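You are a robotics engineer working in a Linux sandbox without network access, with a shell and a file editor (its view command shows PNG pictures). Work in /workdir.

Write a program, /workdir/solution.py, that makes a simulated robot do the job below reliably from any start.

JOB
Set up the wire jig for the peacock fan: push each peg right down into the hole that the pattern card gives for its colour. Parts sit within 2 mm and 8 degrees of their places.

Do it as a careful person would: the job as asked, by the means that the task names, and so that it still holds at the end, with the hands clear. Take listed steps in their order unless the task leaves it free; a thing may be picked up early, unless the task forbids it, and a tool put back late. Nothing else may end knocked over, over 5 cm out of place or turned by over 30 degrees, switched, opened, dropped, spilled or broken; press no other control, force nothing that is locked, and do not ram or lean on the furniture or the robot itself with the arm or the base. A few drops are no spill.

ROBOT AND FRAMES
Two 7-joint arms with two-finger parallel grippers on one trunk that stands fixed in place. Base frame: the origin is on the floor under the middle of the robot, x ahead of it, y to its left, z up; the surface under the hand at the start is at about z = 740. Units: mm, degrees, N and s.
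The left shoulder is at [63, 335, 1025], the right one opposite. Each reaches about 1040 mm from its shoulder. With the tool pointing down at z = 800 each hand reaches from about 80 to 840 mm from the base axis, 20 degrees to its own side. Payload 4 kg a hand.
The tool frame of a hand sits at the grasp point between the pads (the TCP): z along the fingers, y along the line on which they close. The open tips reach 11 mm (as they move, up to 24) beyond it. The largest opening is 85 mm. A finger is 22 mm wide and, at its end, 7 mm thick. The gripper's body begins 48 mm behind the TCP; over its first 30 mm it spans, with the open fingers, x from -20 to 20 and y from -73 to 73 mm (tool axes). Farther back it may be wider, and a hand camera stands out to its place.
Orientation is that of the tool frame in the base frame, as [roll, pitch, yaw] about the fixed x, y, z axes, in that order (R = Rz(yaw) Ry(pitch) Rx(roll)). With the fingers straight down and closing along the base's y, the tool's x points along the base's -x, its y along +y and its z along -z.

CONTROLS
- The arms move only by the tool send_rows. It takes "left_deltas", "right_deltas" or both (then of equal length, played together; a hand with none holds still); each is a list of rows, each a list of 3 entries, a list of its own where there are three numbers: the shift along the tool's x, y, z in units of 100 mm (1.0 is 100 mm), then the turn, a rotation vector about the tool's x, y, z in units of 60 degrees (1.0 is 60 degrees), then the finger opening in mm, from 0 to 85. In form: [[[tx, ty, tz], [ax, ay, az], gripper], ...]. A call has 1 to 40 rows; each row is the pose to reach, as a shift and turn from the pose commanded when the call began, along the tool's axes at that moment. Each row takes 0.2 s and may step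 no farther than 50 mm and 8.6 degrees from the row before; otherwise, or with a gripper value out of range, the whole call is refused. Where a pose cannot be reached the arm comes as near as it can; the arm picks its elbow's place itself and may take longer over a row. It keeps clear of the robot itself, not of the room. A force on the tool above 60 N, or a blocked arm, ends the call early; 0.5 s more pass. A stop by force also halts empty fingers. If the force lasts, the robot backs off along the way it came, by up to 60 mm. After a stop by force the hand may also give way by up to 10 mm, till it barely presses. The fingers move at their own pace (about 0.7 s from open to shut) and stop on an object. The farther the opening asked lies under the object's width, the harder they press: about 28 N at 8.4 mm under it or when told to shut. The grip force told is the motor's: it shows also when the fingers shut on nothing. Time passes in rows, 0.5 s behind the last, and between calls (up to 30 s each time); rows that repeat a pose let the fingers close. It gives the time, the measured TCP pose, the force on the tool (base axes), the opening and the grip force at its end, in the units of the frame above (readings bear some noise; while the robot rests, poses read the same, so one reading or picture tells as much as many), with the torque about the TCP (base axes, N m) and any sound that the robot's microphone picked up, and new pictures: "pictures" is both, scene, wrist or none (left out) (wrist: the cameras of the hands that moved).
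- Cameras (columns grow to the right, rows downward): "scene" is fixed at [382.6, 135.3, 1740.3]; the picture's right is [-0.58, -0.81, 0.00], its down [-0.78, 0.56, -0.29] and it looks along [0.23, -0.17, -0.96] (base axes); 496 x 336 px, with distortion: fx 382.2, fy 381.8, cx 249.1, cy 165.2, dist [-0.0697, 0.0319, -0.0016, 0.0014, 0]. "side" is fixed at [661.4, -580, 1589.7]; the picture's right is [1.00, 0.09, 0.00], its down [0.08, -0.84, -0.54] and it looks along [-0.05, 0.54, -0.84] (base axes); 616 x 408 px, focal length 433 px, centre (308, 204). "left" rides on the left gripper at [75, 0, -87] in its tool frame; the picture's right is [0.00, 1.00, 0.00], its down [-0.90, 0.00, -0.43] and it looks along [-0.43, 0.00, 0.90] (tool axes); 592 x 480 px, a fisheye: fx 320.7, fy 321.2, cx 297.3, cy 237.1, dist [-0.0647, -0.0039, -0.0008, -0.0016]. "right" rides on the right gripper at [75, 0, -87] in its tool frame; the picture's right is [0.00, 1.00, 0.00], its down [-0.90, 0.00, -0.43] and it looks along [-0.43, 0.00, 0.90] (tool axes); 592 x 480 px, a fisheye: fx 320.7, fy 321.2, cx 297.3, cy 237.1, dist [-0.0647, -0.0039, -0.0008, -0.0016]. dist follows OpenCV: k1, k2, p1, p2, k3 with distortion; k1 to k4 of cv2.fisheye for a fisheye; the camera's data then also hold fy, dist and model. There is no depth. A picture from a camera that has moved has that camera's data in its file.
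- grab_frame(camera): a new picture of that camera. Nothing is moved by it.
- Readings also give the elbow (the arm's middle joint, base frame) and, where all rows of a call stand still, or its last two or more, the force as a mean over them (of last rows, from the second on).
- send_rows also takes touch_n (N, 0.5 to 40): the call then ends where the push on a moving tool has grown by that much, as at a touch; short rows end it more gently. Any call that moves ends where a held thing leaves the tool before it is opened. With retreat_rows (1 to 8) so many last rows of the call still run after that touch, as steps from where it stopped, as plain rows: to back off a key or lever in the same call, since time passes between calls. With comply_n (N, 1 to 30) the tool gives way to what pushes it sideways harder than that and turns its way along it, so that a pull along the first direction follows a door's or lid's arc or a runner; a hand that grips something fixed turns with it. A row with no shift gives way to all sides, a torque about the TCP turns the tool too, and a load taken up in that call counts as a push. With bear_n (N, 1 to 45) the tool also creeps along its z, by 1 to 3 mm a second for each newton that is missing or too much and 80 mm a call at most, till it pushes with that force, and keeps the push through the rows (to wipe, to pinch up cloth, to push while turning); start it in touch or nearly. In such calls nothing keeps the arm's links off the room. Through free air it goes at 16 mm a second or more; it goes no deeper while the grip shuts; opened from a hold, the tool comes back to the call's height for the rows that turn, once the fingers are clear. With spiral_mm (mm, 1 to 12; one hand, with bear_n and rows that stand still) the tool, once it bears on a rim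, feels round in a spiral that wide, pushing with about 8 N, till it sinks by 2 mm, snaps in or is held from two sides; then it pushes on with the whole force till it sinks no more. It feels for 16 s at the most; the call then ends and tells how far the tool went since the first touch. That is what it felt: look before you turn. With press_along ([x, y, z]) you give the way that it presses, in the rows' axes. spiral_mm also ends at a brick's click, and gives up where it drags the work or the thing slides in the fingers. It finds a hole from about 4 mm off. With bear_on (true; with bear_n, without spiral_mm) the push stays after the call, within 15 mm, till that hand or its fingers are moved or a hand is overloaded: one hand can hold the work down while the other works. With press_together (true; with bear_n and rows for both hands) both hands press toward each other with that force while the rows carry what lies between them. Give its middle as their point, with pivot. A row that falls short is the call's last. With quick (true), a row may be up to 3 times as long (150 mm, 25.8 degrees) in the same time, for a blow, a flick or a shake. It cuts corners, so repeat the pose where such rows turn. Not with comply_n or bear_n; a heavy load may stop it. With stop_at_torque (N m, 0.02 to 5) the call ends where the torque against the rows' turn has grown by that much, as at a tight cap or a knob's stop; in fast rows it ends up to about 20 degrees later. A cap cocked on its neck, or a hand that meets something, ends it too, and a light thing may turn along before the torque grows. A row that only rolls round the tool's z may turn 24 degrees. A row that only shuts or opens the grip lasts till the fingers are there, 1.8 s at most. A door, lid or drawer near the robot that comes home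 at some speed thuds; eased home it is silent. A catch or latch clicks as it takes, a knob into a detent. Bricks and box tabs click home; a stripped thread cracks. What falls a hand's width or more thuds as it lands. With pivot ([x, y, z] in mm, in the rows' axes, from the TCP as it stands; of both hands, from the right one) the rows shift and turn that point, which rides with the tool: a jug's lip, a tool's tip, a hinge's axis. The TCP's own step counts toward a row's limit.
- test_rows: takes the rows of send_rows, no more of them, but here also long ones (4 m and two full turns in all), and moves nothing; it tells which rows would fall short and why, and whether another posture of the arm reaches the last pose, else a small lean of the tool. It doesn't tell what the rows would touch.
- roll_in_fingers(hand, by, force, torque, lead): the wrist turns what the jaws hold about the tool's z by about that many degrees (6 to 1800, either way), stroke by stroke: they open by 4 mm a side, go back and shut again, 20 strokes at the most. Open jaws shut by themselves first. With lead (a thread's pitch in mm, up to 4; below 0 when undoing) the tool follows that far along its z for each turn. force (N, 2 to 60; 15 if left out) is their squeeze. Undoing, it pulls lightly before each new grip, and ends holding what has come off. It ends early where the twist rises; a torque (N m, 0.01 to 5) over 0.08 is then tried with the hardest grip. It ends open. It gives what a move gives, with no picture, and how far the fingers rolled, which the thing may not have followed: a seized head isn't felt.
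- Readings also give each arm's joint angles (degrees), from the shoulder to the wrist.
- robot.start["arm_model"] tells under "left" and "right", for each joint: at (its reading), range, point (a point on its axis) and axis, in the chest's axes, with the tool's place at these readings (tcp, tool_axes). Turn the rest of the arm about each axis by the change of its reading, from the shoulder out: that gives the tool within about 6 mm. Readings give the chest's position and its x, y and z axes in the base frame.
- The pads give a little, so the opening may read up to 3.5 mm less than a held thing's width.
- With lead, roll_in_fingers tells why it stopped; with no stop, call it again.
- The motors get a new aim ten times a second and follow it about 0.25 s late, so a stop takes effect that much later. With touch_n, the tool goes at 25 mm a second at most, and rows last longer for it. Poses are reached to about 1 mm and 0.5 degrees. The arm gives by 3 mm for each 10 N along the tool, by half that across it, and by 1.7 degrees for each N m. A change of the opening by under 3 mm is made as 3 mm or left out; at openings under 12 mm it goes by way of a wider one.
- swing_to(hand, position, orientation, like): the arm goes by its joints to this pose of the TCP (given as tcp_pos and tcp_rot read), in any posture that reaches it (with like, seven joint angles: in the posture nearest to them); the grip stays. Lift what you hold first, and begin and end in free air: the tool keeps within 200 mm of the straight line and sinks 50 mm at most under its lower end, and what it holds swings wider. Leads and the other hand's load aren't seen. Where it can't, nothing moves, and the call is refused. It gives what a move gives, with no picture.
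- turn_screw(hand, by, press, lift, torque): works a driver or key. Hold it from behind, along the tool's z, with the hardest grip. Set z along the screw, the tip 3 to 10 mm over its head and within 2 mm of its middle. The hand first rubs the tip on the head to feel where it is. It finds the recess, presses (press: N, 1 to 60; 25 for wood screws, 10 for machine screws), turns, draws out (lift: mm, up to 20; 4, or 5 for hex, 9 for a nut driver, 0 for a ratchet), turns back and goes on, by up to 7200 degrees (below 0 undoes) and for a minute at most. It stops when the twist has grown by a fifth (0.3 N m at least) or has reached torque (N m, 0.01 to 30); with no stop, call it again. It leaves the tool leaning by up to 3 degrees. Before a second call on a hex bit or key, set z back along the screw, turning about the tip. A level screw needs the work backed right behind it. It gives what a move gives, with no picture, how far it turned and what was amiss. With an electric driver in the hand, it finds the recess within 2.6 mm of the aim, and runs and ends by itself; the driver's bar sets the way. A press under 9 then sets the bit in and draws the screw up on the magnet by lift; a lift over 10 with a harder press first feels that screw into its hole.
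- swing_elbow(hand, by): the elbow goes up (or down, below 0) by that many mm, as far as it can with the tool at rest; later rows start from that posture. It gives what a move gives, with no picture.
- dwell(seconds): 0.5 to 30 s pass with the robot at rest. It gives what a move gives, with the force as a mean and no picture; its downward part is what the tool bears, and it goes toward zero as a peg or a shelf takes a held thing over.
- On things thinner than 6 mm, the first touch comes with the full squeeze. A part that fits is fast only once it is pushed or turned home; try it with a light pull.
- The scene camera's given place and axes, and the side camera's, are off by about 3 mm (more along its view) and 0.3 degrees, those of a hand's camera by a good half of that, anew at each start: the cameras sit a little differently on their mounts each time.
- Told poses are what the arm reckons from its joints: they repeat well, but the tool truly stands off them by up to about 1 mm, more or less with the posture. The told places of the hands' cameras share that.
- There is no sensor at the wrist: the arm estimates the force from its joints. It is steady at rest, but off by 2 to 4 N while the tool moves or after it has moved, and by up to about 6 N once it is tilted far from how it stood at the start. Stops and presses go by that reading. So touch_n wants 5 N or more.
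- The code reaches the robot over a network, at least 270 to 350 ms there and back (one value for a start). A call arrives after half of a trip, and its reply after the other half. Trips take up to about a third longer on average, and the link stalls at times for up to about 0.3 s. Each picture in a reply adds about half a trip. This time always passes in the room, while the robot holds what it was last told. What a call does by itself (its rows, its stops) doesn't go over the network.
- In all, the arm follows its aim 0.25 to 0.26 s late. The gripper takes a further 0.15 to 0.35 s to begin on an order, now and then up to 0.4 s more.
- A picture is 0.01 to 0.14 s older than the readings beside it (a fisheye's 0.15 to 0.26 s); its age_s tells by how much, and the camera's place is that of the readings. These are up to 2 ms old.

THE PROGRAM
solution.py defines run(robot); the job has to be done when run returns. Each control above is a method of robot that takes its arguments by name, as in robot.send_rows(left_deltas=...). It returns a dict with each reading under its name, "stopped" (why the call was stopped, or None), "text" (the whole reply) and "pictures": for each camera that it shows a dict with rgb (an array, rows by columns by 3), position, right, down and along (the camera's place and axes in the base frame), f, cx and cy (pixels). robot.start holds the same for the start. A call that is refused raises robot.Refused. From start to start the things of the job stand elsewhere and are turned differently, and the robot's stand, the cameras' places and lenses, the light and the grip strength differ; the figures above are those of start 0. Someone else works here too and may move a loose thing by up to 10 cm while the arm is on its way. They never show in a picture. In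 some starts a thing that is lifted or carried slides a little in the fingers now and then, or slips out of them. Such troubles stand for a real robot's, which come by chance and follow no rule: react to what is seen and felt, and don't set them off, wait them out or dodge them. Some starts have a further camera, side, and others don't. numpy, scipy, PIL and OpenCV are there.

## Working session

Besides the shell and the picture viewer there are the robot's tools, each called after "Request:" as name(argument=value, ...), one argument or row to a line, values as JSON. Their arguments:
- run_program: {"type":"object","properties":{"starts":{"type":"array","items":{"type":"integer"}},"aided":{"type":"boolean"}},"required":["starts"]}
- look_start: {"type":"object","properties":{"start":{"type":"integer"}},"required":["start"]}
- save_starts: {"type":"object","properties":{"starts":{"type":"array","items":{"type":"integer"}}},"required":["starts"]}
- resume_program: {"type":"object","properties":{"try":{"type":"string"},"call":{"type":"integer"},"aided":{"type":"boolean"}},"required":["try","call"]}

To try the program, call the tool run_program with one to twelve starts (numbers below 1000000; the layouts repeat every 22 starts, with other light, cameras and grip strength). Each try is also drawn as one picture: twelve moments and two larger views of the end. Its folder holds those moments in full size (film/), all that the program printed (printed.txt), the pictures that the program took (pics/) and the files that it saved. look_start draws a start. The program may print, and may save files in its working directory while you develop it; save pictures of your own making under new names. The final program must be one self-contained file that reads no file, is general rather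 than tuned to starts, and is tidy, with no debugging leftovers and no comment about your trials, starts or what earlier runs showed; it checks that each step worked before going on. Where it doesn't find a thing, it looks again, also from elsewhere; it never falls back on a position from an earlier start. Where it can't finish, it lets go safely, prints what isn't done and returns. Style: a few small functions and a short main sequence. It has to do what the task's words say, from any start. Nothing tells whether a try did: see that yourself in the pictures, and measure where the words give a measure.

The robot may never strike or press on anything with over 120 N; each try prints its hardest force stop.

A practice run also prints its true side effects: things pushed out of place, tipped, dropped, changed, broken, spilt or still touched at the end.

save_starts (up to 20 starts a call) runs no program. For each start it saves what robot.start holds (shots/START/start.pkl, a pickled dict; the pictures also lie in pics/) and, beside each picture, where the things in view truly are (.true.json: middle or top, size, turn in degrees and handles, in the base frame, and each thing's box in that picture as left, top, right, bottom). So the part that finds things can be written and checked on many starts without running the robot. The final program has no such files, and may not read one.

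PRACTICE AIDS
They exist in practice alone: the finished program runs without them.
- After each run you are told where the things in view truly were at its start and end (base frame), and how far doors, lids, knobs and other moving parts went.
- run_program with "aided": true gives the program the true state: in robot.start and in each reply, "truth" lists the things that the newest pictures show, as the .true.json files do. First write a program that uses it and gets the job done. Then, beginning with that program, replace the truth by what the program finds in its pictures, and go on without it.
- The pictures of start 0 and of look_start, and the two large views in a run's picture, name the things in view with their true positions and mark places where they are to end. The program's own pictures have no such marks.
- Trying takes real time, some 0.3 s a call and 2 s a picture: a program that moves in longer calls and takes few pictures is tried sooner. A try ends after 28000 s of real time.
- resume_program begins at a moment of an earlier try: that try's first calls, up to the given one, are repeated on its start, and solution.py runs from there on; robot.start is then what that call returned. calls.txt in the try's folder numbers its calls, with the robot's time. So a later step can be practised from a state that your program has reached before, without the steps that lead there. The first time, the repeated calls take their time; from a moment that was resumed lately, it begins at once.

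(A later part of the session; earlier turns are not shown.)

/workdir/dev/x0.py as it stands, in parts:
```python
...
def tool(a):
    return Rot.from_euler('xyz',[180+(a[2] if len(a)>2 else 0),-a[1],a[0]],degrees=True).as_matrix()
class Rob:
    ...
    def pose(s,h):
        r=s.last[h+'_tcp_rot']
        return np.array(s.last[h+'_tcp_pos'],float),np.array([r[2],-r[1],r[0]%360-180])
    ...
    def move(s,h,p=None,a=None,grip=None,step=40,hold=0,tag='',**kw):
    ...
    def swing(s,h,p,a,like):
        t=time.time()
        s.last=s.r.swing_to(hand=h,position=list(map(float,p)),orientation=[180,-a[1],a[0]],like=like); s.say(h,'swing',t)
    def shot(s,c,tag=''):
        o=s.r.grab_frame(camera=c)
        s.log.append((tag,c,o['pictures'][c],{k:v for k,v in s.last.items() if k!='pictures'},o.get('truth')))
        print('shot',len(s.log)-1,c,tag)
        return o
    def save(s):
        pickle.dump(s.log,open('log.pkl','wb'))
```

View /workdir/tmp/a.png

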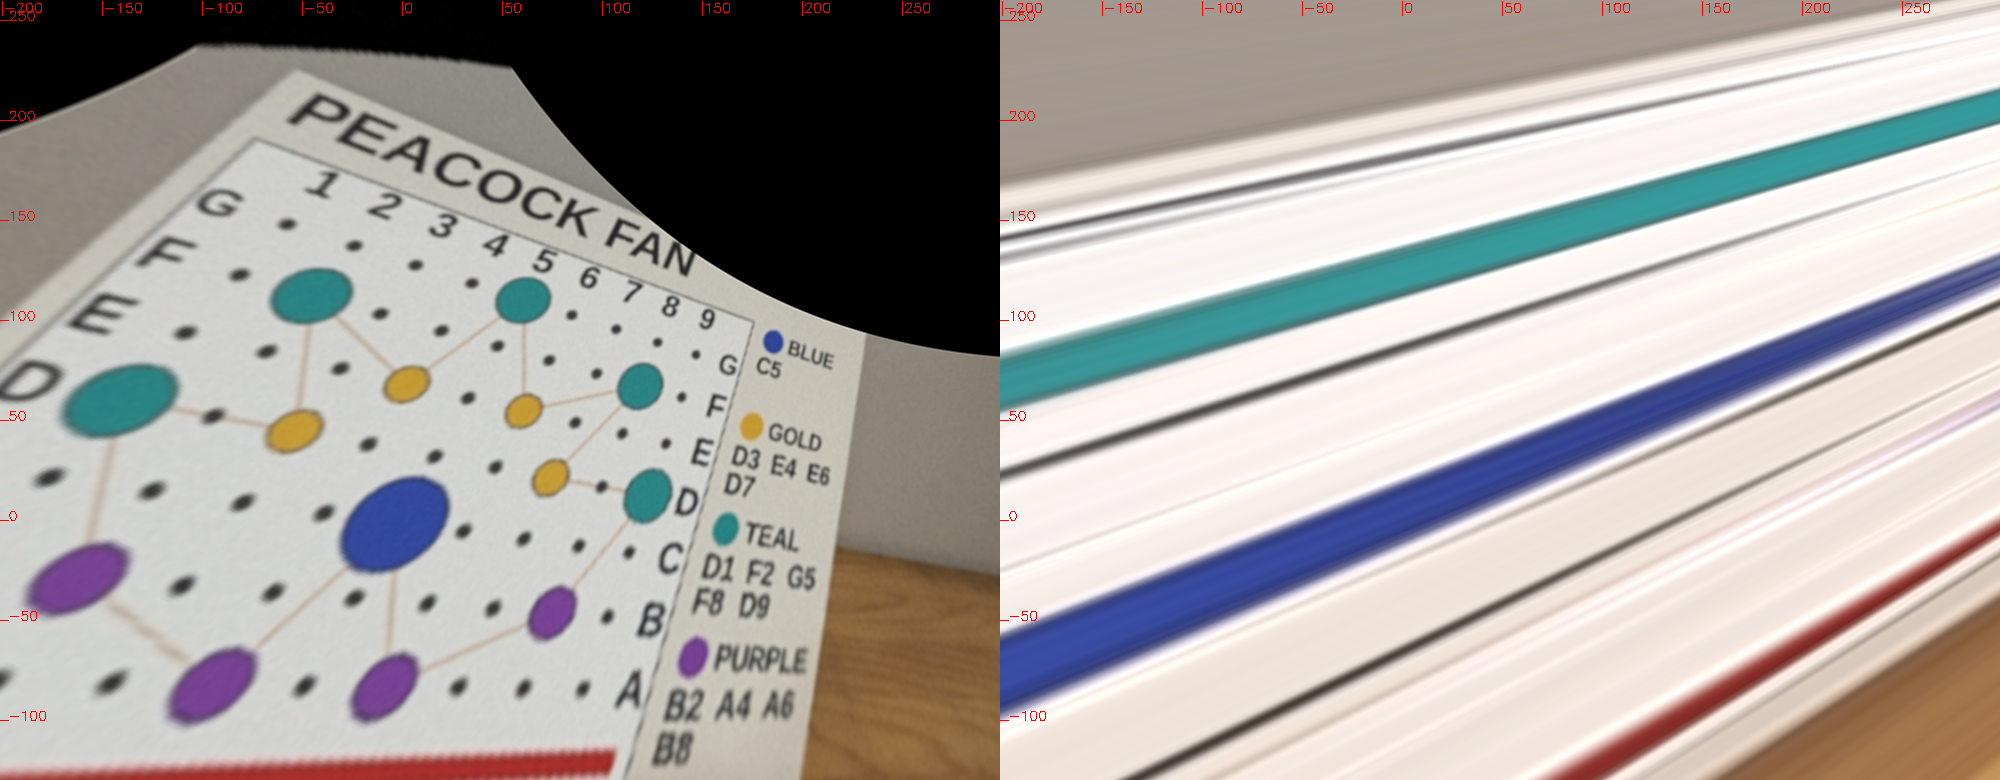

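```bash
cd /workdir; cat > dev/kin.py <<'E'
import sys; sys.path.insert(0,'dev')
from geo import *
import re
from x0 import tool
st=pickle.load(open('shots/0/start.pkl','rb'))
class Chain:
    def __init__(s,st,h):
        m=st['arm_model'][h]; A=np.array(st['chest axes']).T; o=np.array(st['chest position'])
        s.at=np.array(m['at']); s.pt=np.array(m['point'])@A.T+o; s.ax=np.array(m['axis'])@A.T; s.tcp=A@m['tcp']+o; s.R=A@np.array(m['tool_axes']).T
    def fk(s,q):
        R=np.eye(3); t=np.zeros(3); P=[];X=[]
        Q=Rot.from_rotvec(s.ax*(q-s.at)[:,None],degrees=True).as_matrix()
        for i in range(7):
            P.append(R@s.pt[i]+t); X.append(R@s.ax[i])
            t=t+R@(s.pt[i]-Q[i]@s.pt[i]); R=R@Q[i]
        return R@s.tcp+t,R@s.R,np.array(P),np.array(X)
    def follow(s,q,path,W=np.ones(7),lam=1.):
        for p,R in path:
            for _ in range(2):
                p0,R0,P,X=s.fk(q)
                J=np.vstack([np.cross(X,p0-P).T,300*X.T])*W
                e=np.r_[p-p0,300*Rot.from_matrix(R@R0.T).as_rotvec()]
                q=q+W*np.degrees(J.T@np.linalg.solve(J@J.T+lam**2*np.eye(6),e))
        return q
if __name__=='__main__':
  for run in ('005','006'):
    rows={'left':[],'right':[]}
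    log=pickle.load(open(f'runs/{run}_start0/log.pkl','rb'))
    for l in log[:12]:
        h=l[1]; c=Chain(st,h); p,R,P,X=c.fk(np.array(l[3][h+'_joint angles']))
        print(h,np.round(p-l[3][h+'_tcp_pos'],1),np.round(P[3]-l[3][h+'_elbow']),end=' | ')
    print()
    for line in open(f'runs/{run}_start0/printed.txt'):
        m=re.search(r'(left|right) t=.* j=(\[[^]]*\])',line)
        if m: rows[m[1]].append(np.array(eval(m[2]),float))
    for h in rows:
        c=Chain(st,h)
        for q0,q1 in zip(rows[h],rows[h][1:]):
            if np.abs(q1-q0).max()<15: continue
            def eul(q):
                p,R,_,_=c.fk(q); e=Rot.from_matrix(R).as_euler('xyz',degrees=True); return p,np.array([e[2],-e[1],e[0]%360-180])
            (p0,a0),(p1,a1)=eul(q0),eul(q1)
            path=[(p0+(p1-p0)*k,tool(a0+(a1-a0)*k)) for k in np.linspace(0,1,30)]
            q=c.follow(q0,path)
            print(h,p1.round(),a1.round(),'true',q1,'sim',q.round(),'elbow err',(c.fk(q)[2][3]-c.fk(q1)[2][3]).round())
E
python3 dev/kin.py
```

```text
right [0.4 0.3 0.4] [1. 1. 1.] | right [-0.2  0.  -0.2] [-0.  0. -0.] | right [0.4 0.3 0. ] [0. 0. 0.] | right [0.5 0.3 0.5] [-0.  0. -0.] | right [-0.   0.3  0.4] [ 0.  1. -0.] | right [ 0.1  0.3 -0.5] [ 1.  1. -0.] | right [ 0.1  0.3 -0.5] [ 1.  1. -0.] | right [-0.5  0.9 -0.2] [ 0.  0. -1.] | left [-0.1 -0.6 -0. ] [-0. -0.  0.] | left [-0.3 -0.6  0.2] [-1.  0.  0.] | left [ 0.4  1.1 -0. ] [-1.  0.  0.] | left [-0.4  0.3 -0.4] [ 0.  0. -0.] | 
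left [522. 151. 902.] [ 1. -0.  0.] true [ 21.  33.   0.  89.   0.  58. -22.] sim [ 21.  33.  -0.  89.   0.  58. -22.] elbow err [ 0.  0. -0.]
left [523. 155. 900.] [90. -0.  0.] true [ 35.  34.  23.  90. -15.  59. -98.] sim [ 35.  34.  23.  90. -15.  59. -98.] elbow err [0. 0. 0.]
left [519. 149. 896.] [-91.  -0.  -0.] true [  6.  36. -25.  89.  17.  59.  55.] sim [  7.  36. -24.  89.  16.  59.  56.] elbow err [-1. -2.  1.]
left [680. -16. 843.] [-30.  29.  -0.] true [27. 48. -3. 80.  3. 23. -1.] sim [27. 48. -3. 80.  3. 23. -1.] elbow err [-0. -1.  0.]
left [659. -13. 846.] [-71.  30.   1.] true [  2.  56. -37.  74.  13.  36.  42.] sim [  2.  56. -37.  74.  12.  36.  42.] elbow err [-0. -1.  1.]
left [637. -20. 852.] [19. 30. -0.] true [ 60.  54.  35.  73.  -3.  43. -59.] sim [ 60.  54.  35.  73.  -3.  43. -59.] elbow err [-1. -1. -0.]
left [677. -10. 844.] [-29.  54.   0.] true [ 45.  50.  25. 106.  23. -31. -35.] sim [ 45.  50.  25. 106.  23. -31. -35.] elbow err [-0. -0. -0.]
left [605.   7. 848.] [-30.   0.   1.] true [ 22.  56. -22.  57.  20.  70. -12.] sim [ 18.  58. -32.  57.  29.  72. -17.] elbow err [ 14.  19. -11.]
left [620.   7. 951.] [-30.  29.   1.] true [ 18.  34. -20.  88.  25.  32. -20.] sim [ 18.  34. -21.  88.  26.  32. -21.] elbow err [ 1.  1. -0.]
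left [703.  -5. 962.] [-19.  61.  -2.] true [ 55.  42.  36. 104.  16. -22. -39.] sim [ 54.  42.  35. 104.  15. -22. -37.] elbow err [1. 3. 1.]
left [703. 245. 850.] [-10.  30.  -0.] true [ -6.  43. -20.  94.  37.  18. -28.] sim [ -7.  43. -21.  94.  39.  18. -30.] elbow err [ 1.  4. -1.]
left [656. -12. 850.] [-31.  30.   0.] true [ 17.  47. -22.  86.  41.  23. -32.] sim [ 18.  47. -21.  86.  39.  23. -31.] elbow err [-2. -3.  1.]
right [ 522. -152.  931.] [91. 62. -1.] true [-45.  60. -58. 100. -21.  45. 110.] sim [-38.  52. -43. 100. -38.  51. 125.] elbow err [ 6. 52. 45.]
right [ 594. -132.  898.] [91. 70. -1.] true [-38.  73. -57.  84. -20.  51. 112.] sim [-38.  73. -57.  84. -20.  51. 112.] elbow err [0. 1. 1.]
right [519. -30. 859.] [89. 62.  1.] true [-30.  69. -57. 103. -25.  25. 113.] sim [-30.  69. -58. 103. -23.  25. 111.] elbow err [ 0. -2. -3.]
right [ 522. -152.  931.] [91. 62. -1.] true [-45.  60. -58. 100. -21.  45. 110.] sim [-45.  59. -57. 100. -22.  45. 111.] elbow err [0. 3. 3.]
right [524. -32. 860.] [91. 62. -1.] true [-30.  69. -57. 102. -24.  26. 113.] sim [-30.  69. -57. 102. -23.  26. 112.] elbow err [ 0. -2. -2.]
right [ 522. -152.  931.] [91. 62. -1.] true [-45.  60. -58. 100. -21.  45. 110.] sim [-45.  60. -57. 100. -22.  45. 111.] elbow err [0. 2. 3.]
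right [ 450. -404.  949.] [-1. -0. -0.] true [-11.  18.   0. 104.   0.  58.  10.] sim [-18.  18.  -9. 104.   3.  58.   7.] elbow err [ -2. -15.  -1.]
right [-0.4 -0.2 -0.2] [1. 0. 0.] | right [-0.3  0.5 -0.3] [1. 0. 0.] | right [ 0.  -0.3 -0.5] [ 0. -0.  0.] | right [-0.5  0.2 -0.1] [-0. -0. -0.] | right [-0.3  0.7  0.1] [ 1.  1. -0.] | left [-0.4  0.  -0.3] [-0.  0. -1.] | left [0.6 0.  0.6] [ 0. -0. -0.] | left [-0.2 -0.3  0.3] [0. 0. 0.] | left [0.  0.  0.5] [-0.  0.  1.] | left [1.  0.3 0.7] [0. 0. 0.] | left [-0.3  0.5 -0.8] [ 0.  1. -0.] | left [ 0.1  0.6 -0.3] [0. 1. 0.] | 
left [487. 117. 805.] [-0.  1. -0.] true [ 27.  39.   1. 100.  -1.  40. -25.] sim [ 27.  39.   1. 100.  -1.  40. -25.] elbow err [ 0.  1. -0.]
left [481. 117. 801.] [89. -0. -0.] true [ 43.  41.  25. 101. -24.  43. -95.] sim [ 43.  41.  26. 101. -24.  43. -95.] elbow err [-1. -2. -0.]
left [477. 120. 800.] [-90.  -0.  -0.] true [ 12.  42. -23. 100.  23.  43.  43.] sim [ 12.  42. -24. 100.  24.  43.  43.] elbow err [ 1.  2. -1.]
left [479. 198. 881.] [-1. 30. -0.] true [ 52.  21.  33. 132.  -3.   2. -20.] sim [ 52.  21.  33. 132.  -4.   2. -19.] elbow err [-0. -0. -0.]
left [589. 254. 842.] [-11.  30.   1.] true [  6.  32.  -2. 118.   9.   0.  -6.] sim [  6.  32.  -2. 118.  10.   0.  -7.] elbow err [ 0.  0. -0.]
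left [674.  36. 838.] [-31.  29.   1.] true [ 18.  46. -11.  87.  16.  19.  -7.] sim [ 18.  46. -11.  87.  17.  19.  -8.] elbow err [ 1.  1. -0.]
right [ 499. -218.  882.] [62. 59. -2.] true [-64.  67. -68. 128. -12.   2.  98.] sim [-64.  66. -67. 128. -31.   2. 117.] elbow err [1. 2. 4.]
right [481. -20. 833.] [93. 75. -3.] true [-39.  93. -69. 108.   0.  18. 106.] sim [-39.  92. -68. 108.  -3.  18. 109.] elbow err [1. 1. 4.]
right [ 521. -127.  853.] [101.  89. -11.] true [-51. 102. -72.  94.  -2.  45. 113.] sim [-51. 103. -73.  94.  -0.  45. 112.] elbow err [-2. -0. -5.]
```

```bash
cd /workdir; cat dev/x0.py > solution.py; cat >> solution.py <<'E'
def run(robot):
    r=Rob(robot)
    try: go(r)
    finally: r.save()
def aim(r,h,spot,dist,a,tag,grip=85):
    R=tool(a); p=np.array(spot,float)-R@(np.array([75,0,-87])+dist*np.array([-.43,0,.903]))
    r.move(h,p,a,grip=grip); return r.shot(h,tag)
def go(r):
    like=[0,20,0,100,0,60,0]
    for h,s in (('left',1),('right',-1)):
        p,a=r.pose(h)
        if abs(p[1])>400: r.move(h,[p[0],s*330,p[2]])
    for h,s in (('left',1),('right',-1)): r.swing(h,[430,s*335,950],(0,0),like)
    for h,s in (('left',1),('right',-1)):
        T={}
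        for spot,dist,a in (([580,s*330,740],320,(0,30)),([700,s*300,740],320,(0,30)),([640,s*130,740],320,(-s*15,30))):
            for t in aim(r,h,spot,dist,a,'over')['truth']: T[(t['name'],round(t['centre'][0]),round(t['centre'][1]))]=t
        J=[t for t in T.values() if t['name']=='wire jig'][0]['centre']
        az=np.degrees(np.arctan2(J[1]-s*335,J[0]-63))
        for d,dist,lean in ((0,260,5),(-40,220,25),(0,200,45),(40,220,25)):
            a=(az+d,lean); back=-25*np.array([np.cos(np.radians(a[0])),np.sin(np.radians(a[0])),0])
            aim(r,h,np.array([J[0],J[1],754])+back,dist,a,'jig')
        for t in T.values():
            c=t['centre']
            if t['name']=='jig peg' and c[2]<760 and (c[1]-J[1])*s>0:
                az=np.degrees(np.arctan2(c[1]-s*335,c[0]-63))
                aim(r,h,c,230,(az,50),'far',grip=44)
                aim(r,h,np.array(c)-[20,0,0],190,(az,25),'near',grip=44)
        r.move(h,[430,s*335,950],(0,0))
E
```

```text
(no output)
```

Request:
run_program(
  starts=[1,2,3,4,5,6,7,8,9,10,11,12],
  aided=true,
)

```text
start 1: the program ran to its end; ended at 108 s after 64 calls; force stops 0; side effects: none; picture: runs/007_start1/film.png
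truly, at the start (base frame, mm): wire jig middle [643.0, -73.0, 747.0], turned -179.0 degrees; jig peg middle [633.0, 170.0, 762.0], turned 85.0 degrees; jig peg middle [574.0, 272.0, 756.0], turned -134.0 degrees; jig peg middle [747.0, 111.0, 747.0], turned 87.0 degrees; jig peg middle [618.0, -405.0, 756.0], turned -34.0 degrees; jig peg middle [580.0, -315.0, 762.0], turned 90.0 degrees; jig peg middle [574.0, 124.0, 762.0], turned 85.0 degrees; jig peg middle [711.0, 278.0, 751.0], turned 175.0 degrees; jig peg middle [705.0, -187.0, 751.0], turned 180.0 degrees; jig peg middle [635.0, -315.0, 762.0], turned 90.0 degrees; jig peg middle [525.0, -380.0, 751.0], turned -93.0 degrees; jig peg middle [688.0, 166.0, 762.0], turned 85.0 degrees; jig peg middle [644.0, 277.0, 756.0], turned -29.0 degrees; jig peg middle [544.0, -263.0, 756.0], turned 107.0 degrees; jig peg middle [690.0, -367.0, 762.0], turned 90.0 degrees; peg block middle [633.0, 170.0, 748.0], turned -95.0 degrees
truly, at the end (base frame, mm): wire jig middle [643.0, -73.0, 747.0], turned -179.0 degrees; jig peg middle [633.0, 170.0, 762.0], turned 85.0 degrees; jig peg middle [574.0, 272.0, 756.0], turned -134.0 degrees; jig peg middle [747.0, 111.0, 747.0], turned 87.0 degrees; jig peg middle [618.0, -405.0, 756.0], turned -34.0 degrees; jig peg middle [580.0, -315.0, 762.0], turned 90.0 degrees; jig peg middle [574.0, 124.0, 762.0], turned 85.0 degrees; jig peg middle [711.0, 278.0, 751.0], turned 175.0 degrees; jig peg middle [705.0, -187.0, 751.0], turned 180.0 degrees; jig peg middle [635.0, -315.0, 762.0], turned 90.0 degrees; jig peg middle [525.0, -380.0, 751.0], turned -93.0 degrees; jig peg middle [688.0, 166.0, 762.0], turned 85.0 degrees; jig peg middle [644.0, 277.0, 756.0], turned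 -29.0 degrees; jig peg middle [544.0, -263.0, 756.0], turned 107.0 degrees; jig peg middle [690.0, -367.0, 762.0], turned 90.0 degrees; teal t-shirt middle [577.0, 481.0, 766.0], its own corners (two of the hem, then the upper outer ends) [[554.0, 536.0, 746.0], [601.0, 510.0, 742.0], [543.0, 471.0, 741.0], [723.0, 482.0, 747.0]], the middle of its top edge [615.0, 441.0, 742.0], 20% lying open
j=[48, 40, 18, 91, 15, 35, -63] stop=None []
shot 19 right jig
 right t=76.0 real=2.6 at=[ 567.5 -107.   827.8] err=[ 0.5  0.3 -0.2] [-0.  -0.1  0.2] F=[-0.5, -2.4, -0.2] mF=None w=85.3 gf=0.1 j=[47, 43, 34, 129, 30, -38, -39] stop=None []
shot 20 right jig
 right t=79.4 real=3.0 at=[ 619.3 -123.   863.5] err=[-0.1 -1.   0. ] [-0.   0.2  0.1] F=[-1.2, -0.8, -1.5] mF=None w=85.3 gf=0.0 j=[27, 42, 28, 91, 124, -50, -86] stop=None []
shot 21 right jig
 right t=83.9 real=4.2 at=[ 542.1 -394.3  852.2] err=[0.6 1.1 0.3] [ 0.7  0.  -0.5] F=[-0.7, -2.4, -2.4] mF=None w=44.0 gf=0.1 j=[18, 40, 36, 145, 21, -54, -28] stop=None []
shot 22 right far
 right t=86.6 real=3.0 at=[ 568.9 -401.5  836.2] err=[ 0.3 -0.2  0.7] [-0.4 -0.1 -0.1] F=[-2.3, 0.1, -0.7] mF=None w=44.0 gf=0.1 j=[-21, 33, -18, 116, 56, 12, -53] stop=None []
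shot 23 right near
 right t=90.3 real=2.8 at=[ 628.5 -205.1  847.3] err=[-1.4 -0.8  0.4] [0.  0.3 0.1] F=[0.3, -1.6, -2.0] mF=None w=44.0 gf=0.0 j=[37, 44, 35, 127, 26, -42, -37] stop=None []
shot 24 right far
 right t=93.4 real=2.5 at=[ 656.2 -193.6  831.1] err=[0.1 0.1 0.6] [ 0.1  0.1 -0.2] F=[-0.9, -0.9, -0.9] mF=None w=44.0 gf=0.0 j=[-6, 44, -29, 97, 53, 25, -44] stop=None []
shot 25 right near
 right t=99.0 real=4.0 at=[ 503.1 -326.   843.4] err=[54.8 46.5 -3.5] [ 4.5 -6.9  0.1] F=[0.1, -0.9, -1.6] mF=None w=44.0 gf=0.1 j=[-45, 75, -86, 145, 126, 86, -107] stop=None ['right hand out of reach, approached as far as the arm can: row 6 (row 6: joint 4 at its end (1 is at the shoulder); short by 31.0 mm and 4.0 degrees)']
shot 26 right far
 right t=101.1 real=1.4 at=[ 475.3 -378.   829.8] err=[-0.2 -0.9 -0.7] [-0.   0.2  0. ] F=[-1.4, -0.2, 0.5] mF=None w=44.0 gf=0.1 j=[-56, 70, -91, 133, 100, 74, -88] stop=None []
shot 27 right near
 right t=104.0 real=1.8 at=[ 473.2 -326.1  841.7] err=[  5.4 -51.7 -10.2] [ -7.  -12.9   0.2] F=[-1.5, -2.2, -1.7] mF=None w=44.3 gf=0.0 j=[-49, 68, -86, 145, 118, 75, -104] stop=None ['right hand out of reach, approached as far as the arm can: row 3 (row 3: joint 4 at its end (1 is at the shoulder); short by 27.0 mm and 7.0 degrees)']
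shot 28 right far
 right t=105.8 real=1.0 at=[ 494.  -266.9  835.3] err=[-0.7  0.5 -0.2] [ 0.1  0.2 -0.2] F=[-0.3, -0.8, -1.0] mF=None w=44.0 gf=0.2 j=[-41, 65, -86, 129, 99, 68, -86] stop=None []
shot 29 right near
 right t=108.1 real=1.6 at=[ 430.3 -335.7  949.9] err=[ 0.3 -0.7 -0.1] [0.1 0.2 0.5] F=[-1.2, 0.8, -1.2] mF=None w=44.3 gf=0.0 j=[-51, 58, -101, 107, 56, 90, -60] stop=None []

start 2: the program ran to its end; ended at 106 s after 64 calls; force stops 0; side effects: none; picture: runs/007_start2/film.png
truly, at the start (base frame, mm): wire jig middle [596.0, -65.0, 747.0], turned 4.0 degrees; jig peg middle [635.0, 185.0, 762.0], turned 90.0 degrees; jig peg middle [542.0, 226.0, 756.0], turned -35.0 degrees; jig peg middle [663.0, 96.0, 756.0], turned 83.0 degrees; jig peg middle [635.0, -367.0, 762.0], turned 90.0 degrees; jig peg middle [580.0, -315.0, 762.0], turned 90.0 degrees; jig peg middle [580.0, 133.0, 762.0], turned 90.0 degrees; jig peg middle [711.0, 276.0, 756.0], turned -146.0 degrees; jig peg middle [703.0, -182.0, 751.0], turned 6.0 degrees; jig peg middle [635.0, -315.0, 762.0], turned 90.0 degrees; jig peg middle [485.0, -394.0, 756.0], turned 10.0 degrees; jig peg middle [690.0, 185.0, 762.0], turned 90.0 degrees; jig peg middle [650.0, 313.0, 748.0], turned 174.0 degrees; jig peg middle [570.0, -191.0, 748.0], turned -179.0 degrees; jig peg middle [729.0, -396.0, 756.0], turned 143.0 degrees; peg block middle [635.0, 185.0, 748.0], turned -90.0 degrees
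truly, at the end (base frame, mm): wire jig middle [596.0, -65.0, 747.0], turned 4.0 degrees; jig peg middle [635.0, 185.0, 762.0], turned 90.0 degrees; jig peg middle [542.0, 226.0, 756.0], turned -35.0 degrees; jig peg middle [663.0, 96.0, 756.0], turned 83.0 degrees; jig peg middle [635.0, -367.0, 762.0], turned 90.0 degrees; jig peg middle [580.0, -315.0, 762.0], turned 90.0 degrees; jig peg middle [580.0, 133.0, 762.0], turned 90.0 degrees; jig peg middle [711.0, 276.0, 756.0], turned -146.0 degrees; jig peg middle [703.0, -182.0, 751.0], turned 6.0 degrees; jig peg middle [635.0, -315.0, 762.0], turned 90.0 degrees; jig peg middle [485.0, -394.0, 756.0], turned 10.0 degrees; jig peg middle [690.0, 185.0, 762.0], turned 90.0 degrees; jig peg middle [650.0, 313.0, 748.0], turned 174.0 degrees; jig peg middle [570.0, -191.0, 748.0], turned -179.0 degrees; jig peg middle [729.0, -396.0, 756.0], turned 143.0 degrees; teal t-shirt middle [577.0, 481.0, 766.0], its own corners (two of the hem, then the upper outer ends) [[554.0, 536.0, 746.0], [601.0, 510.0, 742.0], [543.0, 471.0, 741.0], [723.0, 482.0, 747.0]], the middle of its top edge [615.0, 441.0, 742.0], 20% lying open
 w=85.3 gf=0.0 j=[56, 37, 23, 100, 11, 30, -60] stop=None []
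shot 19 right jig
 right t=68.2 real=2.1 at=[ 520.9 -103.3  828.1] err=[-0.7 -0.6  0.1] [ 0.1 -0.1 -0.3] F=[2.4, -0.4, 0.6] mF=None w=85.3 gf=0.0 j=[49, 41, 32, 136, 25, -42, -31] stop=None []
shot 20 right jig
 right t=71.5 real=2.0 at=[ 575.5 -115.4  863.3] err=[ 0.9 -0.4 -0.2] [-0.1 -0.2  0.1] F=[3.2, -0.4, 1.9] mF=None w=85.3 gf=0.2 j=[28, 38, 25, 99, 125, -46, -83] stop=None []
shot 21 right jig
 right t=74.8 real=2.4 at=[ 628.5 -199.3  847.4] err=[0.5 0.6 0.5] [-0.1  0.4  0.1] F=[2.1, 1.2, 1.9] mF=None w=44.5 gf=0.1 j=[41, 46, 41, 127, 29, -44, -42] stop=None []
shot 22 right far
 right t=78.0 real=2.2 at=[ 653.6 -188.8  830.6] err=[-0.5  0.1  0.1] [ 0.4  0.1 -0.1] F=[3.2, -0.4, 1.4] mF=None w=44.5 gf=0.1 j=[-8, 46, -35, 98, 59, 27, -49] stop=None []
shot 23 right near
 right t=84.2 real=4.9 at=[ 498.9 -310.6  844.2] err=[90.2 72.7 -7.7] [ 8.  -9.6 -0.1] F=[1.5, 0.8, 1.0] mF=None w=44.5 gf=0.2 j=[14, 29, 13, 145, 5, -34, -10] stop=None ['right hand out of reach, approached as far as the arm can: row 6 (row 6: joint 4 at its end (1 is at the shoulder); short by 38.0 mm and 4.0 degrees)']
shot 24 right far
 right t=86.8 real=1.7 at=[ 436.3 -389.2  835. ] err=[ 0.7  0.7 -0.5] [-0.1  0.2 -0.1] F=[1.8, 0.9, 2.3] mF=None w=44.5 gf=0.1 j=[-6, 22, 5, 141, 18, -8, -16] stop=None []
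shot 25 right near
 right t=94.2 real=6.0 at=[ 461.5 -318.   838.8] err=[ -34.3 -105.9   -5.1] [-14.4 -15.3   0.4] F=[2.9, 1.1, 2.7] mF=None w=44.5 gf=0.0 j=[-47, 65, -85, 145, -65, -72, 74] stop=None ['right hand out of reach, approached as far as the arm can: row 3 (row 3: joint 4 at its end (1 is at the shoulder); short by 37.0 mm and 7.0 degrees)']
shot 26 right far
 right t=97.0 real=2.0 at=[ 521.2 -201.   828.1] err=[-0.3 -1.9  0.6] [-0.2  0.2 -0.2] F=[0.8, 1.0, 3.5] mF=None w=44.5 gf=0.1 j=[-31, 66, -83, 123, -81, -66, 98] stop=None []
shot 27 right near
 right t=100.2 real=2.4 at=[ 652.  -387.2  851.9] err=[-0.2  1.8  0. ] [ 0.3 -0.2 -0.2] F=[0.4, 1.2, 0.4] mF=None w=44.5 gf=0.0 j=[-50, 74, -78, 122, -44, -66, 86] stop=None []
shot 28 right far
 right t=103.0 real=1.9 at=[ 680.4 -394.1  835.6] err=[ 0.9 -0.8  0.1] [-0.2  0.2  0.2] F=[1.6, 0.3, 2.1] mF=None w=44.5 gf=0.0 j=[-44, 71, -80, 94, -87, -65, 121] stop=None []
shot 29 right near
 right t=105.9 real=2.0 at=[ 429.6 -334.6  950.9] err=[-0.4  0.4  0.9] [ 0.2  0.1 -0.2] F=[2.6, -1.4, 0.1] mF=None w=44.5 gf=0.1 j=[-51, 54, -98, 107, -126, -87, 122] stop=None []

start 3: the program ran to its end; ended at 81 s after 52 calls; force stops 0; side effects: none; picture: runs/007_start3/film.png
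truly, at the start (base frame, mm): wire jig middle [635.0, 85.0, 747.0], turned -90.0 degrees; jig peg middle [635.0, 335.0, 762.0], turned 90.0 degrees; jig peg middle [580.0, 387.0, 762.0], turned 90.0 degrees; jig peg middle [681.0, 235.0, 747.0], turned 8.0 degrees; jig peg middle [638.0, -215.0, 762.0], turned 85.0 degrees; jig peg middle [543.0, -179.0, 756.0], turned 136.0 degrees; jig peg middle [580.0, 283.0, 762.0], turned 90.0 degrees; jig peg middle [690.0, 387.0, 762.0], turned 90.0 degrees; jig peg middle [702.0, -116.0, 762.0], turned 85.0 degrees; jig peg middle [643.0, -163.0, 762.0], turned 85.0 degrees; jig peg middle [583.0, -210.0, 762.0], turned 85.0 degrees; jig peg middle [690.0, 335.0, 762.0], turned 90.0 degrees; jig peg middle [572.0, 431.0, 748.0], turned 5.0 degrees; jig peg middle [587.0, -61.0, 748.0], turned -174.0 degrees; jig peg middle [700.0, -286.0, 748.0], turned -14.0 degrees; peg block middle [635.0, 335.0, 748.0], turned -90.0 degrees
truly, at the end (base frame, mm): wire jig middle [635.0, 85.0, 747.0], turned -90.0 degrees; jig peg middle [635.0, 335.0, 762.0], turned 90.0 degrees; jig peg middle [580.0, 387.0, 762.0], turned 90.0 degrees; jig peg middle [681.0, 235.0, 747.0], turned 8.0 degrees; jig peg middle [638.0, -215.0, 762.0], turned 85.0 degrees; jig peg middle [543.0, -179.0, 756.0], turned 136.0 degrees; jig peg middle [580.0, 283.0, 762.0], turned 90.0 degrees; jig peg middle [690.0, 387.0, 762.0], turned 90.0 degrees; jig peg middle [702.0, -116.0, 762.0], turned 85.0 degrees; jig peg middle [643.0, -163.0, 762.0], turned 85.0 degrees; jig peg middle [583.0, -210.0, 762.0], turned 85.0 degrees; jig peg middle [690.0, 335.0, 762.0], turned 90.0 degrees; jig peg middle [572.0, 431.0, 748.0], turned 5.0 degrees;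 jig peg middle [587.0, -61.0, 748.0], turned -174.0 degrees; jig peg middle [700.0, -286.0, 748.0], turned -14.0 degrees; small basket middle [543.0, -440.0, 770.0], turned -90.0 degrees
1  0.  -0.2] F=[2.3, -1.6, -0.5] mF=None w=85.1 gf=0.1 j=[4, 26, -1, 100, 6, 24, -9] stop=None []
shot 12 right over
 right t=50.9 real=1.6 at=[ 594.2 -142.2  946.1] err=[-0.6 -0.1 -0.1] [ 0.2  0.2 -0.3] F=[0.5, -0.6, 0.3] mF=None w=85.1 gf=0.1 j=[20, 23, -1, 106, 10, 21, -15] stop=None []
shot 13 right over
 right t=53.7 real=2.0 at=[633.7  85.1 905.6] err=[-0.3  0.8  1.2] [0.1 0.  0.3] F=[0.8, -0.9, 0.0] mF=None w=85.1 gf=0.0 j=[33, 61, -10, 32, 8, 82, -2] stop=None []
shot 14 right jig
 right t=56.3 real=1.7 at=[580.1  88.  863.4] err=[-0.6 -0.5 -0.1] [ 0.  -0.1  0.1] F=[0.8, -0.5, 0.2] mF=None w=85.1 gf=0.2 j=[53, 48, 11, 75, 16, 43, -60] stop=None []
shot 15 right jig
 right t=59.0 real=1.9 at=[567.9  35.7 827.9] err=[ 0.1  0.1 -0.1] [-0.1 -0.2 -0.2] F=[0.9, 1.0, -0.7] mF=None w=85.1 gf=0.1 j=[53, 44, 26, 115, 32, -26, -40] stop=None []
shot 16 right jig
 right t=62.6 real=2.6 at=[622.   32.3 863.5] err=[-0.1  0.2  0. ] [0.1 0.2 0. ] F=[1.5, -0.6, -0.5] mF=None w=85.1 gf=0.1 j=[-5, 70, -76, 72, 60, 59, 16] stop=None []
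shot 17 right jig
 right t=67.0 real=3.6 at=[ 491.3 -169.2  853.4] err=[21.6 33.6  1.5] [ 8.6 -3.7 -0.6] F=[0.3, 0.0, 0.1] mF=None w=44.4 gf=0.2 j=[9, 33, -8, 145, 6, -43, 6] stop=None ['right hand out of reach, approached as far as the arm can: row 8 (row 8: joint 4 at its end (1 is at the shoulder); short by 9.0 mm and 2.0 degrees)']
shot 18 right far
 right t=69.2 real=1.7 at=[ 494.9 -188.2  835.7] err=[ 0.1 -0.   0.2] [0.1 0.  0.2] F=[1.0, -0.9, -0.7] mF=None w=44.4 gf=0.1 j=[17, 27, -1, 128, -3, 0, 3] stop=None []
shot 19 right near
 right t=71.2 real=1.4 at=[518.8 -96.6 844.1] err=[0.1 0.1 0.2] [ 0.3  0.1 -0.3] F=[1.7, 0.1, -1.4] mF=None w=44.4 gf=0.0 j=[23, 38, -5, 138, -1, -47, 4] stop=None []
shot 20 right far
 right t=73.4 real=1.6 at=[541.1 -74.4 827.8] err=[0.4 0.3 0.3] [-0.1  0.   0.1] F=[2.1, 0.9, 0.0] mF=None w=44.4 gf=0.1 j=[29, 35, 2, 112, -6, 9, 5] stop=None []
shot 21 right near
 right t=75.8 real=1.6 at=[ 622.4 -292.8  843.6] err=[-0.7 -0.9 -0.3] [-0.1  0.1  0.3] F=[0.8, -0.4, 0.0] mF=None w=44.4 gf=0.1 j=[1, 39, -3, 130, 0, -39, 2] stop=None []
shot 22 right far
 right t=78.0 real=1.5 at=[ 651.1 -288.   826.7] err=[ 0.7  0.3 -0.8] [ 0.  -0.1  0.1] F=[1.3, -0.3, 1.5] mF=None w=44.4 gf=0.1 j=[4, 39, 0, 102, -2, 14, 2] stop=None []
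shot 23 right near
 right t=80.8 real=1.9 at=[ 429.4 -334.2  950.8] err=[-0.6  0.8  0.8] [ 0.1  0.1 -0.2] F=[0.9, -1.4, -0.1] mF=None w=44.4 gf=0.1 j=[2, 14, 3, 109, -1, 57, 2] stop=None []

start 4: the program ran to its end; ended at 94 s after 56 calls; force stops 0; side effects: none; picture: runs/007_start4/film.png
truly, at the start (base frame, mm): wire jig middle [685.0, -15.0, 747.0], turned -90.0 degrees; jig peg middle [685.0, 235.0, 762.0], turned 90.0 degrees; jig peg middle [690.0, 325.0, 756.0], turned -141.0 degrees; jig peg middle [727.0, 144.0, 756.0], turned -95.0 degrees; jig peg middle [697.0, -314.0, 762.0], turned 86.0 degrees; jig peg middle [646.0, -258.0, 762.0], turned 86.0 degrees; jig peg middle [629.0, 144.0, 756.0], turned 64.0 degrees; jig peg middle [740.0, 287.0, 762.0], turned 90.0 degrees; jig peg middle [731.0, -163.0, 751.0], turned -179.0 degrees; jig peg middle [701.0, -262.0, 762.0], turned 86.0 degrees; jig peg middle [634.0, -366.0, 751.0], turned 174.0 degrees; jig peg middle [816.0, 249.0, 748.0], turned 91.0 degrees; jig peg middle [685.0, 287.0, 762.0], turned 90.0 degrees; jig peg middle [650.0, -207.0, 762.0], turned 86.0 degrees; jig peg middle [752.0, -318.0, 762.0], turned 86.0 degrees; peg block middle [685.0, 235.0, 748.0], turned -90.0 degrees
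truly, at the end (base frame, mm): wire jig middle [685.0, -15.0, 747.0], turned -90.0 degrees; jig peg middle [685.0, 235.0, 762.0], turned 90.0 degrees; jig peg middle [690.0, 325.0, 756.0], turned -141.0 degrees; jig peg middle [727.0, 144.0, 756.0], turned -95.0 degrees; jig peg middle [697.0, -314.0, 762.0], turned 86.0 degrees; jig peg middle [646.0, -258.0, 762.0], turned 86.0 degrees; jig peg middle [629.0, 144.0, 756.0], turned 64.0 degrees; jig peg middle [740.0, 287.0, 762.0], turned 90.0 degrees; jig peg middle [731.0, -163.0, 751.0], turned -179.0 degrees; jig peg middle [701.0, -262.0, 762.0], turned 86.0 degrees; jig peg middle [634.0, -366.0, 751.0], turned 174.0 degrees; jig peg middle [816.0, 249.0, 748.0], turned 91.0 degrees; jig peg middle [685.0, 287.0, 762.0], turned 90.0 degrees; jig peg middle [650.0, -207.0, 762.0], turned 86.0 degrees; jig peg middle [752.0, -318.0, 762.0], turned 86.0 degrees; small basket middle [593.0, -540.0, 770.0], turned -90.0 degrees
0 j=[3, 51, -5, 75, 7, 29, -5] stop=None []
shot 14 left near
 left t=59.3 real=2.8 at=[430.8 335.5 950.7] err=[0.8 0.5 0.7] [ 0.  -0.1  0.1] F=[-1.1, -0.9, 2.1] mF=None w=44.4 gf=0.1 j=[-6, 15, -6, 108, 2, 57, -1] stop=None []
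 right t=61.1 real=1.3 at=[ 533.2 -329.9  945.9] err=[-0.   0.1 -0.3] [-0.2  0.1 -0.1] F=[0.1, -1.2, 0.2] mF=None w=85.1 gf=0.1 j=[-4, 13, -5, 122, 6, 15, -6] stop=None []
shot 15 right over
 right t=63.5 real=1.7 at=[ 653.1 -299.6  945.3] err=[-0.1  0.4 -0.9] [ 0.2  0.  -0.1] F=[-0.3, -0.3, 1.1] mF=None w=85.1 gf=0.1 j=[2, 27, -2, 100, 8, 24, -10] stop=None []
shot 16 right over
 right t=66.6 real=2.1 at=[ 595.2 -142.5  947.3] err=[ 0.4 -0.4  1.1] [-0.3  0.   0.2] F=[1.4, 0.2, -0.6] mF=None w=85.1 gf=0.2 j=[18, 24, -3, 105, 11, 22, -16] stop=None []
shot 17 right over
 right t=69.4 real=2.0 at=[682.9 -15.1 904. ] err=[-1.   0.5 -0.4] [ 0.1 -0.1  0. ] F=[-0.6, -1.3, 0.4] mF=None w=85.1 gf=0.0 j=[24, 59, -9, 37, 8, 80, -2] stop=None []
shot 18 right jig
 right t=72.1 real=2.0 at=[632.4  -3.6 863.2] err=[ 0.5 -0.6 -0.3] [0.1 0.  0.3] F=[-0.4, -0.2, 1.0] mF=None w=85.1 gf=0.1 j=[45, 46, 12, 77, 15, 42, -61] stop=None []
shot 19 right jig
 right t=74.8 real=2.2 at=[609.9 -53.  829.2] err=[-0.9  0.2  1.2] [ 0.8 -0.2 -0.8] F=[0.5, -0.7, 0.2] mF=None w=85.1 gf=0.0 j=[45, 44, 27, 117, 32, -28, -40] stop=None []
shot 20 right jig
 right t=79.3 real=3.4 at=[663.9 -65.3 862.1] err=[-0.  -0.1 -1.4] [-0.4  0.2  0.2] F=[1.9, -1.4, 1.1] mF=None w=85.1 gf=0.1 j=[-15, 70, -76, 74, 60, 58, 14] stop=None []
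shot 21 right jig
 right t=83.2 real=3.0 at=[ 657.5 -182.6  847.6] err=[ 1.2 -0.4  0.7] [0.4 0.  0.1] F=[0.5, -0.1, -0.4] mF=None w=44.4 gf=0.1 j=[33, 43, 28, 121, 26, -36, -34] stop=None []
shot 22 right far
 right t=85.8 real=1.9 at=[ 682.  -169.8  830.9] err=[-0.3  0.6  0.4] [-0.2  0.1 -0.2] F=[0.3, -1.3, 0.5] mF=None w=44.4 gf=0.0 j=[0, 46, -24, 91, 42, 26, -35] stop=None []
shot 23 right near
 right t=88.7 real=2.6 at=[ 556.6 -362.7  847.6] err=[-0.4 -0.9  0.7] [ 0.  -0.2 -0.1] F=[1.3, -1.2, 0.7] mF=None w=44.4 gf=0.0 j=[12, 38, 23, 142, 14, -50, -18] stop=None []
shot 24 right far
 right t=91.1 real=2.3 at=[ 584.6 -363.7  828.9] err=[ 0.2  0.7 -1.6] [-0.2  0.3  0.1] F=[0.1, 0.4, 1.7] mF=None w=44.4 gf=0.0 j=[-11, 34, -9, 115, 37, 8, -34] stop=None []
shot 25 right near
 right t=93.6 real=1.6 at=[ 430.1 -335.3  950.4] err=[ 0.1 -0.3  0.4] [ 0.1 -0.   0.1] F=[1.9, -0.5, 0.5] mF=None w=44.4 gf=0.1 j=[-27, 18, -33, 108, 11, 58, -11] stop=None []

start 5: the program ran to its end; ended at 91 s after 49 calls; force stops 0; side effects: none; picture: runs/007_start5/film.png
truly, at the start (base frame, mm): wire jig middle [685.0, -15.0, 747.0], turned -90.0 degrees; jig peg middle [685.0, 235.0, 762.0], turned 90.0 degrees; jig peg middle [593.0, 262.0, 756.0], turned -163.0 degrees; jig peg middle [740.0, 183.0, 762.0], turned 90.0 degrees; jig peg middle [714.0, -351.0, 762.0], turned 87.0 degrees; jig peg middle [662.0, -296.0, 762.0], turned 87.0 degrees; jig peg middle [618.0, 124.0, 756.0], turned 11.0 degrees; jig peg middle [825.0, 276.0, 751.0], turned -88.0 degrees; jig peg middle [768.0, -174.0, 756.0], turned -24.0 degrees; jig peg middle [717.0, -299.0, 762.0], turned 87.0 degrees; jig peg middle [659.0, -348.0, 762.0], turned 87.0 degrees; jig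 peg middle [740.0, 235.0, 762.0], turned 90.0 degrees; jig peg middle [685.0, 287.0, 762.0], turned 90.0 degrees; jig peg middle [666.0, -244.0, 762.0], turned 87.0 degrees; jig peg middle [769.0, -354.0, 762.0], turned 87.0 degrees; peg block middle [685.0, 235.0, 748.0], turned -90.0 degrees
truly, at the end (base frame, mm): wire jig middle [685.0, -15.0, 747.0], turned -90.0 degrees; jig peg middle [685.0, 235.0, 762.0], turned 90.0 degrees; jig peg middle [593.0, 262.0, 756.0], turned -163.0 degrees; jig peg middle [740.0, 183.0, 762.0], turned 90.0 degrees; jig peg middle [714.0, -351.0, 762.0], turned 87.0 degrees; jig peg middle [662.0, -296.0, 762.0], turned 87.0 degrees; jig peg middle [618.0, 124.0, 756.0], turned 11.0 degrees; jig peg middle [825.0, 276.0, 751.0], turned -88.0 degrees; jig peg middle [768.0, -174.0, 756.0], turned -24.0 degrees; jig peg middle [717.0, -299.0, 762.0], turned 87.0 degrees; jig peg middle [659.0, -348.0, 762.0], turned 87.0 degrees; jig peg middle [740.0, 235.0, 762.0], turned 90.0 degrees; jig peg middle [685.0, 287.0, 762.0], turned 90.0 degrees; jig peg middle [666.0, -244.0, 762.0], turned 87.0 degrees; jig peg middle [769.0, -354.0, 762.0], turned 87.0 degrees; small basket middle [593.0, -540.0, 770.0], turned -90.0 degrees
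 gf=0.1 j=[28, 34, 11, 111, -31, 12, 29] stop=None []
shot 10 left near
 left t=54.8 real=2.3 at=[747.7 281.9 847.3] err=[-0.4 -0.1  0.4] [-0.3  0.   0.2] F=[0.0, 1.0, 1.9] mF=None w=43.9 gf=0.0 j=[-8, 47, -18, 105, -21, -23, 30] stop=None []
shot 11 left far
 left t=57.5 real=3.7 at=[776.  278.  829.9] err=[ 0.6 -0.3 -0.6] [ 0.3 -0.1 -0.1] F=[-0.5, 0.6, 0.6] mF=None w=43.9 gf=0.0 j=[12, 52, 16, 74, -23, 32, 16] stop=None []
shot 12 left near
 left t=61.7 real=4.5 at=[430.  336.4 949.2] err=[ 0.   1.4 -0.8] [-0.1  0.3 -0.2] F=[-0.8, 0.7, 0.3] mF=None w=43.9 gf=0.0 j=[19, 15, 26, 110, -8, 57, 10] stop=None []
 right t=63.6 real=1.8 at=[ 533.7 -329.5  946.3] err=[0.5 0.5 0.1] [-0.2 -0.2  0.3] F=[-1.5, 0.6, 1.4] mF=None w=85.1 gf=0.1 j=[-5, 13, -6, 121, 4, 16, -4] stop=None []
shot 13 right over
 right t=65.9 real=2.2 at=[ 653.2 -300.7  945.8] err=[-0.  -0.7 -0.4] [ 0.1 -0.1 -0.2] F=[-0.9, 0.2, 1.2] mF=None w=85.1 gf=0.0 j=[3, 26, -1, 100, 7, 24, -9] stop=None []
shot 14 right over
 right t=68.4 real=2.3 at=[ 594.5 -141.6  946.9] err=[-0.3  0.5  0.7] [ 0.2  0.2 -0.4] F=[0.8, -0.8, 1.8] mF=None w=85.1 gf=0.0 j=[20, 23, -1, 105, 11, 22, -16] stop=None []
shot 15 right over
 right t=71.3 real=3.4 at=[683.7 -15.1 904.2] err=[-0.2  0.5 -0.2] [-0.   0.1  0.4] F=[-2.7, -1.3, 2.2] mF=None w=85.1 gf=0.0 j=[24, 59, -9, 37, 7, 79, -2] stop=None []
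shot 16 right jig
 right t=74.2 real=3.7 at=[631.2  -3.5 863.7] err=[-0.7 -0.5  0.2] [ 0.1 -0.1 -0.1] F=[0.6, -0.5, 1.0] mF=None w=85.1 gf=0.1 j=[46, 47, 15, 77, 13, 42, -59] stop=None []
shot 17 right jig
 right t=77.1 real=3.2 at=[611.  -53.5 827.7] err=[ 0.2 -0.3 -0.3] [-0.   0.2 -0.1] F=[-0.8, 0.2, 0.7] mF=None w=85.1 gf=0.1 j=[44, 44, 26, 117, 30, -28, -38] stop=None []
shot 18 right jig
 right t=81.0 real=3.4 at=[664.4 -64.7 863.5] err=[0.5 0.5 0. ] [-0.   0.   0.3] F=[-1.1, -0.3, 0.5] mF=None w=85.1 gf=0.1 j=[-15, 70, -76, 74, 60, 59, 15] stop=None []
shot 19 right jig
 right t=85.2 real=3.7 at=[ 693.4 -192.   852.9] err=[ 0.6 -0.8  1. ] [ 0.   0.3 -0.1] F=[0.1, 0.6, 0.9] mF=None w=44.6 gf=0.0 j=[28, 44, 24, 114, 25, -30, -33] stop=None []
shot 20 right far
 right t=87.8 real=2.5 at=[ 718.9 -180.3  834.8] err=[-0.2  0.3 -0.7] [ 0.2 -0.1 -0.4] F=[-0.8, -0.3, 2.5] mF=None w=44.6 gf=0.0 j=[0, 49, -23, 83, 36, 30, -27] stop=None []
shot 21 right near
 right t=91.2 real=3.0 at=[ 429.5 -334.9  949.6] err=[-0.5  0.1 -0.4] [ 0.1 -0.   0.3] F=[-0.9, 0.7, 1.8] mF=None w=44.6 gf=0.1 j=[-28, 18, -35, 108, 12, 58, -11] stop=None []

start 6: the program ran to its end; ended at 83 s after 48 calls; force stops 0; side effects: none; picture: runs/007_start6/film.png
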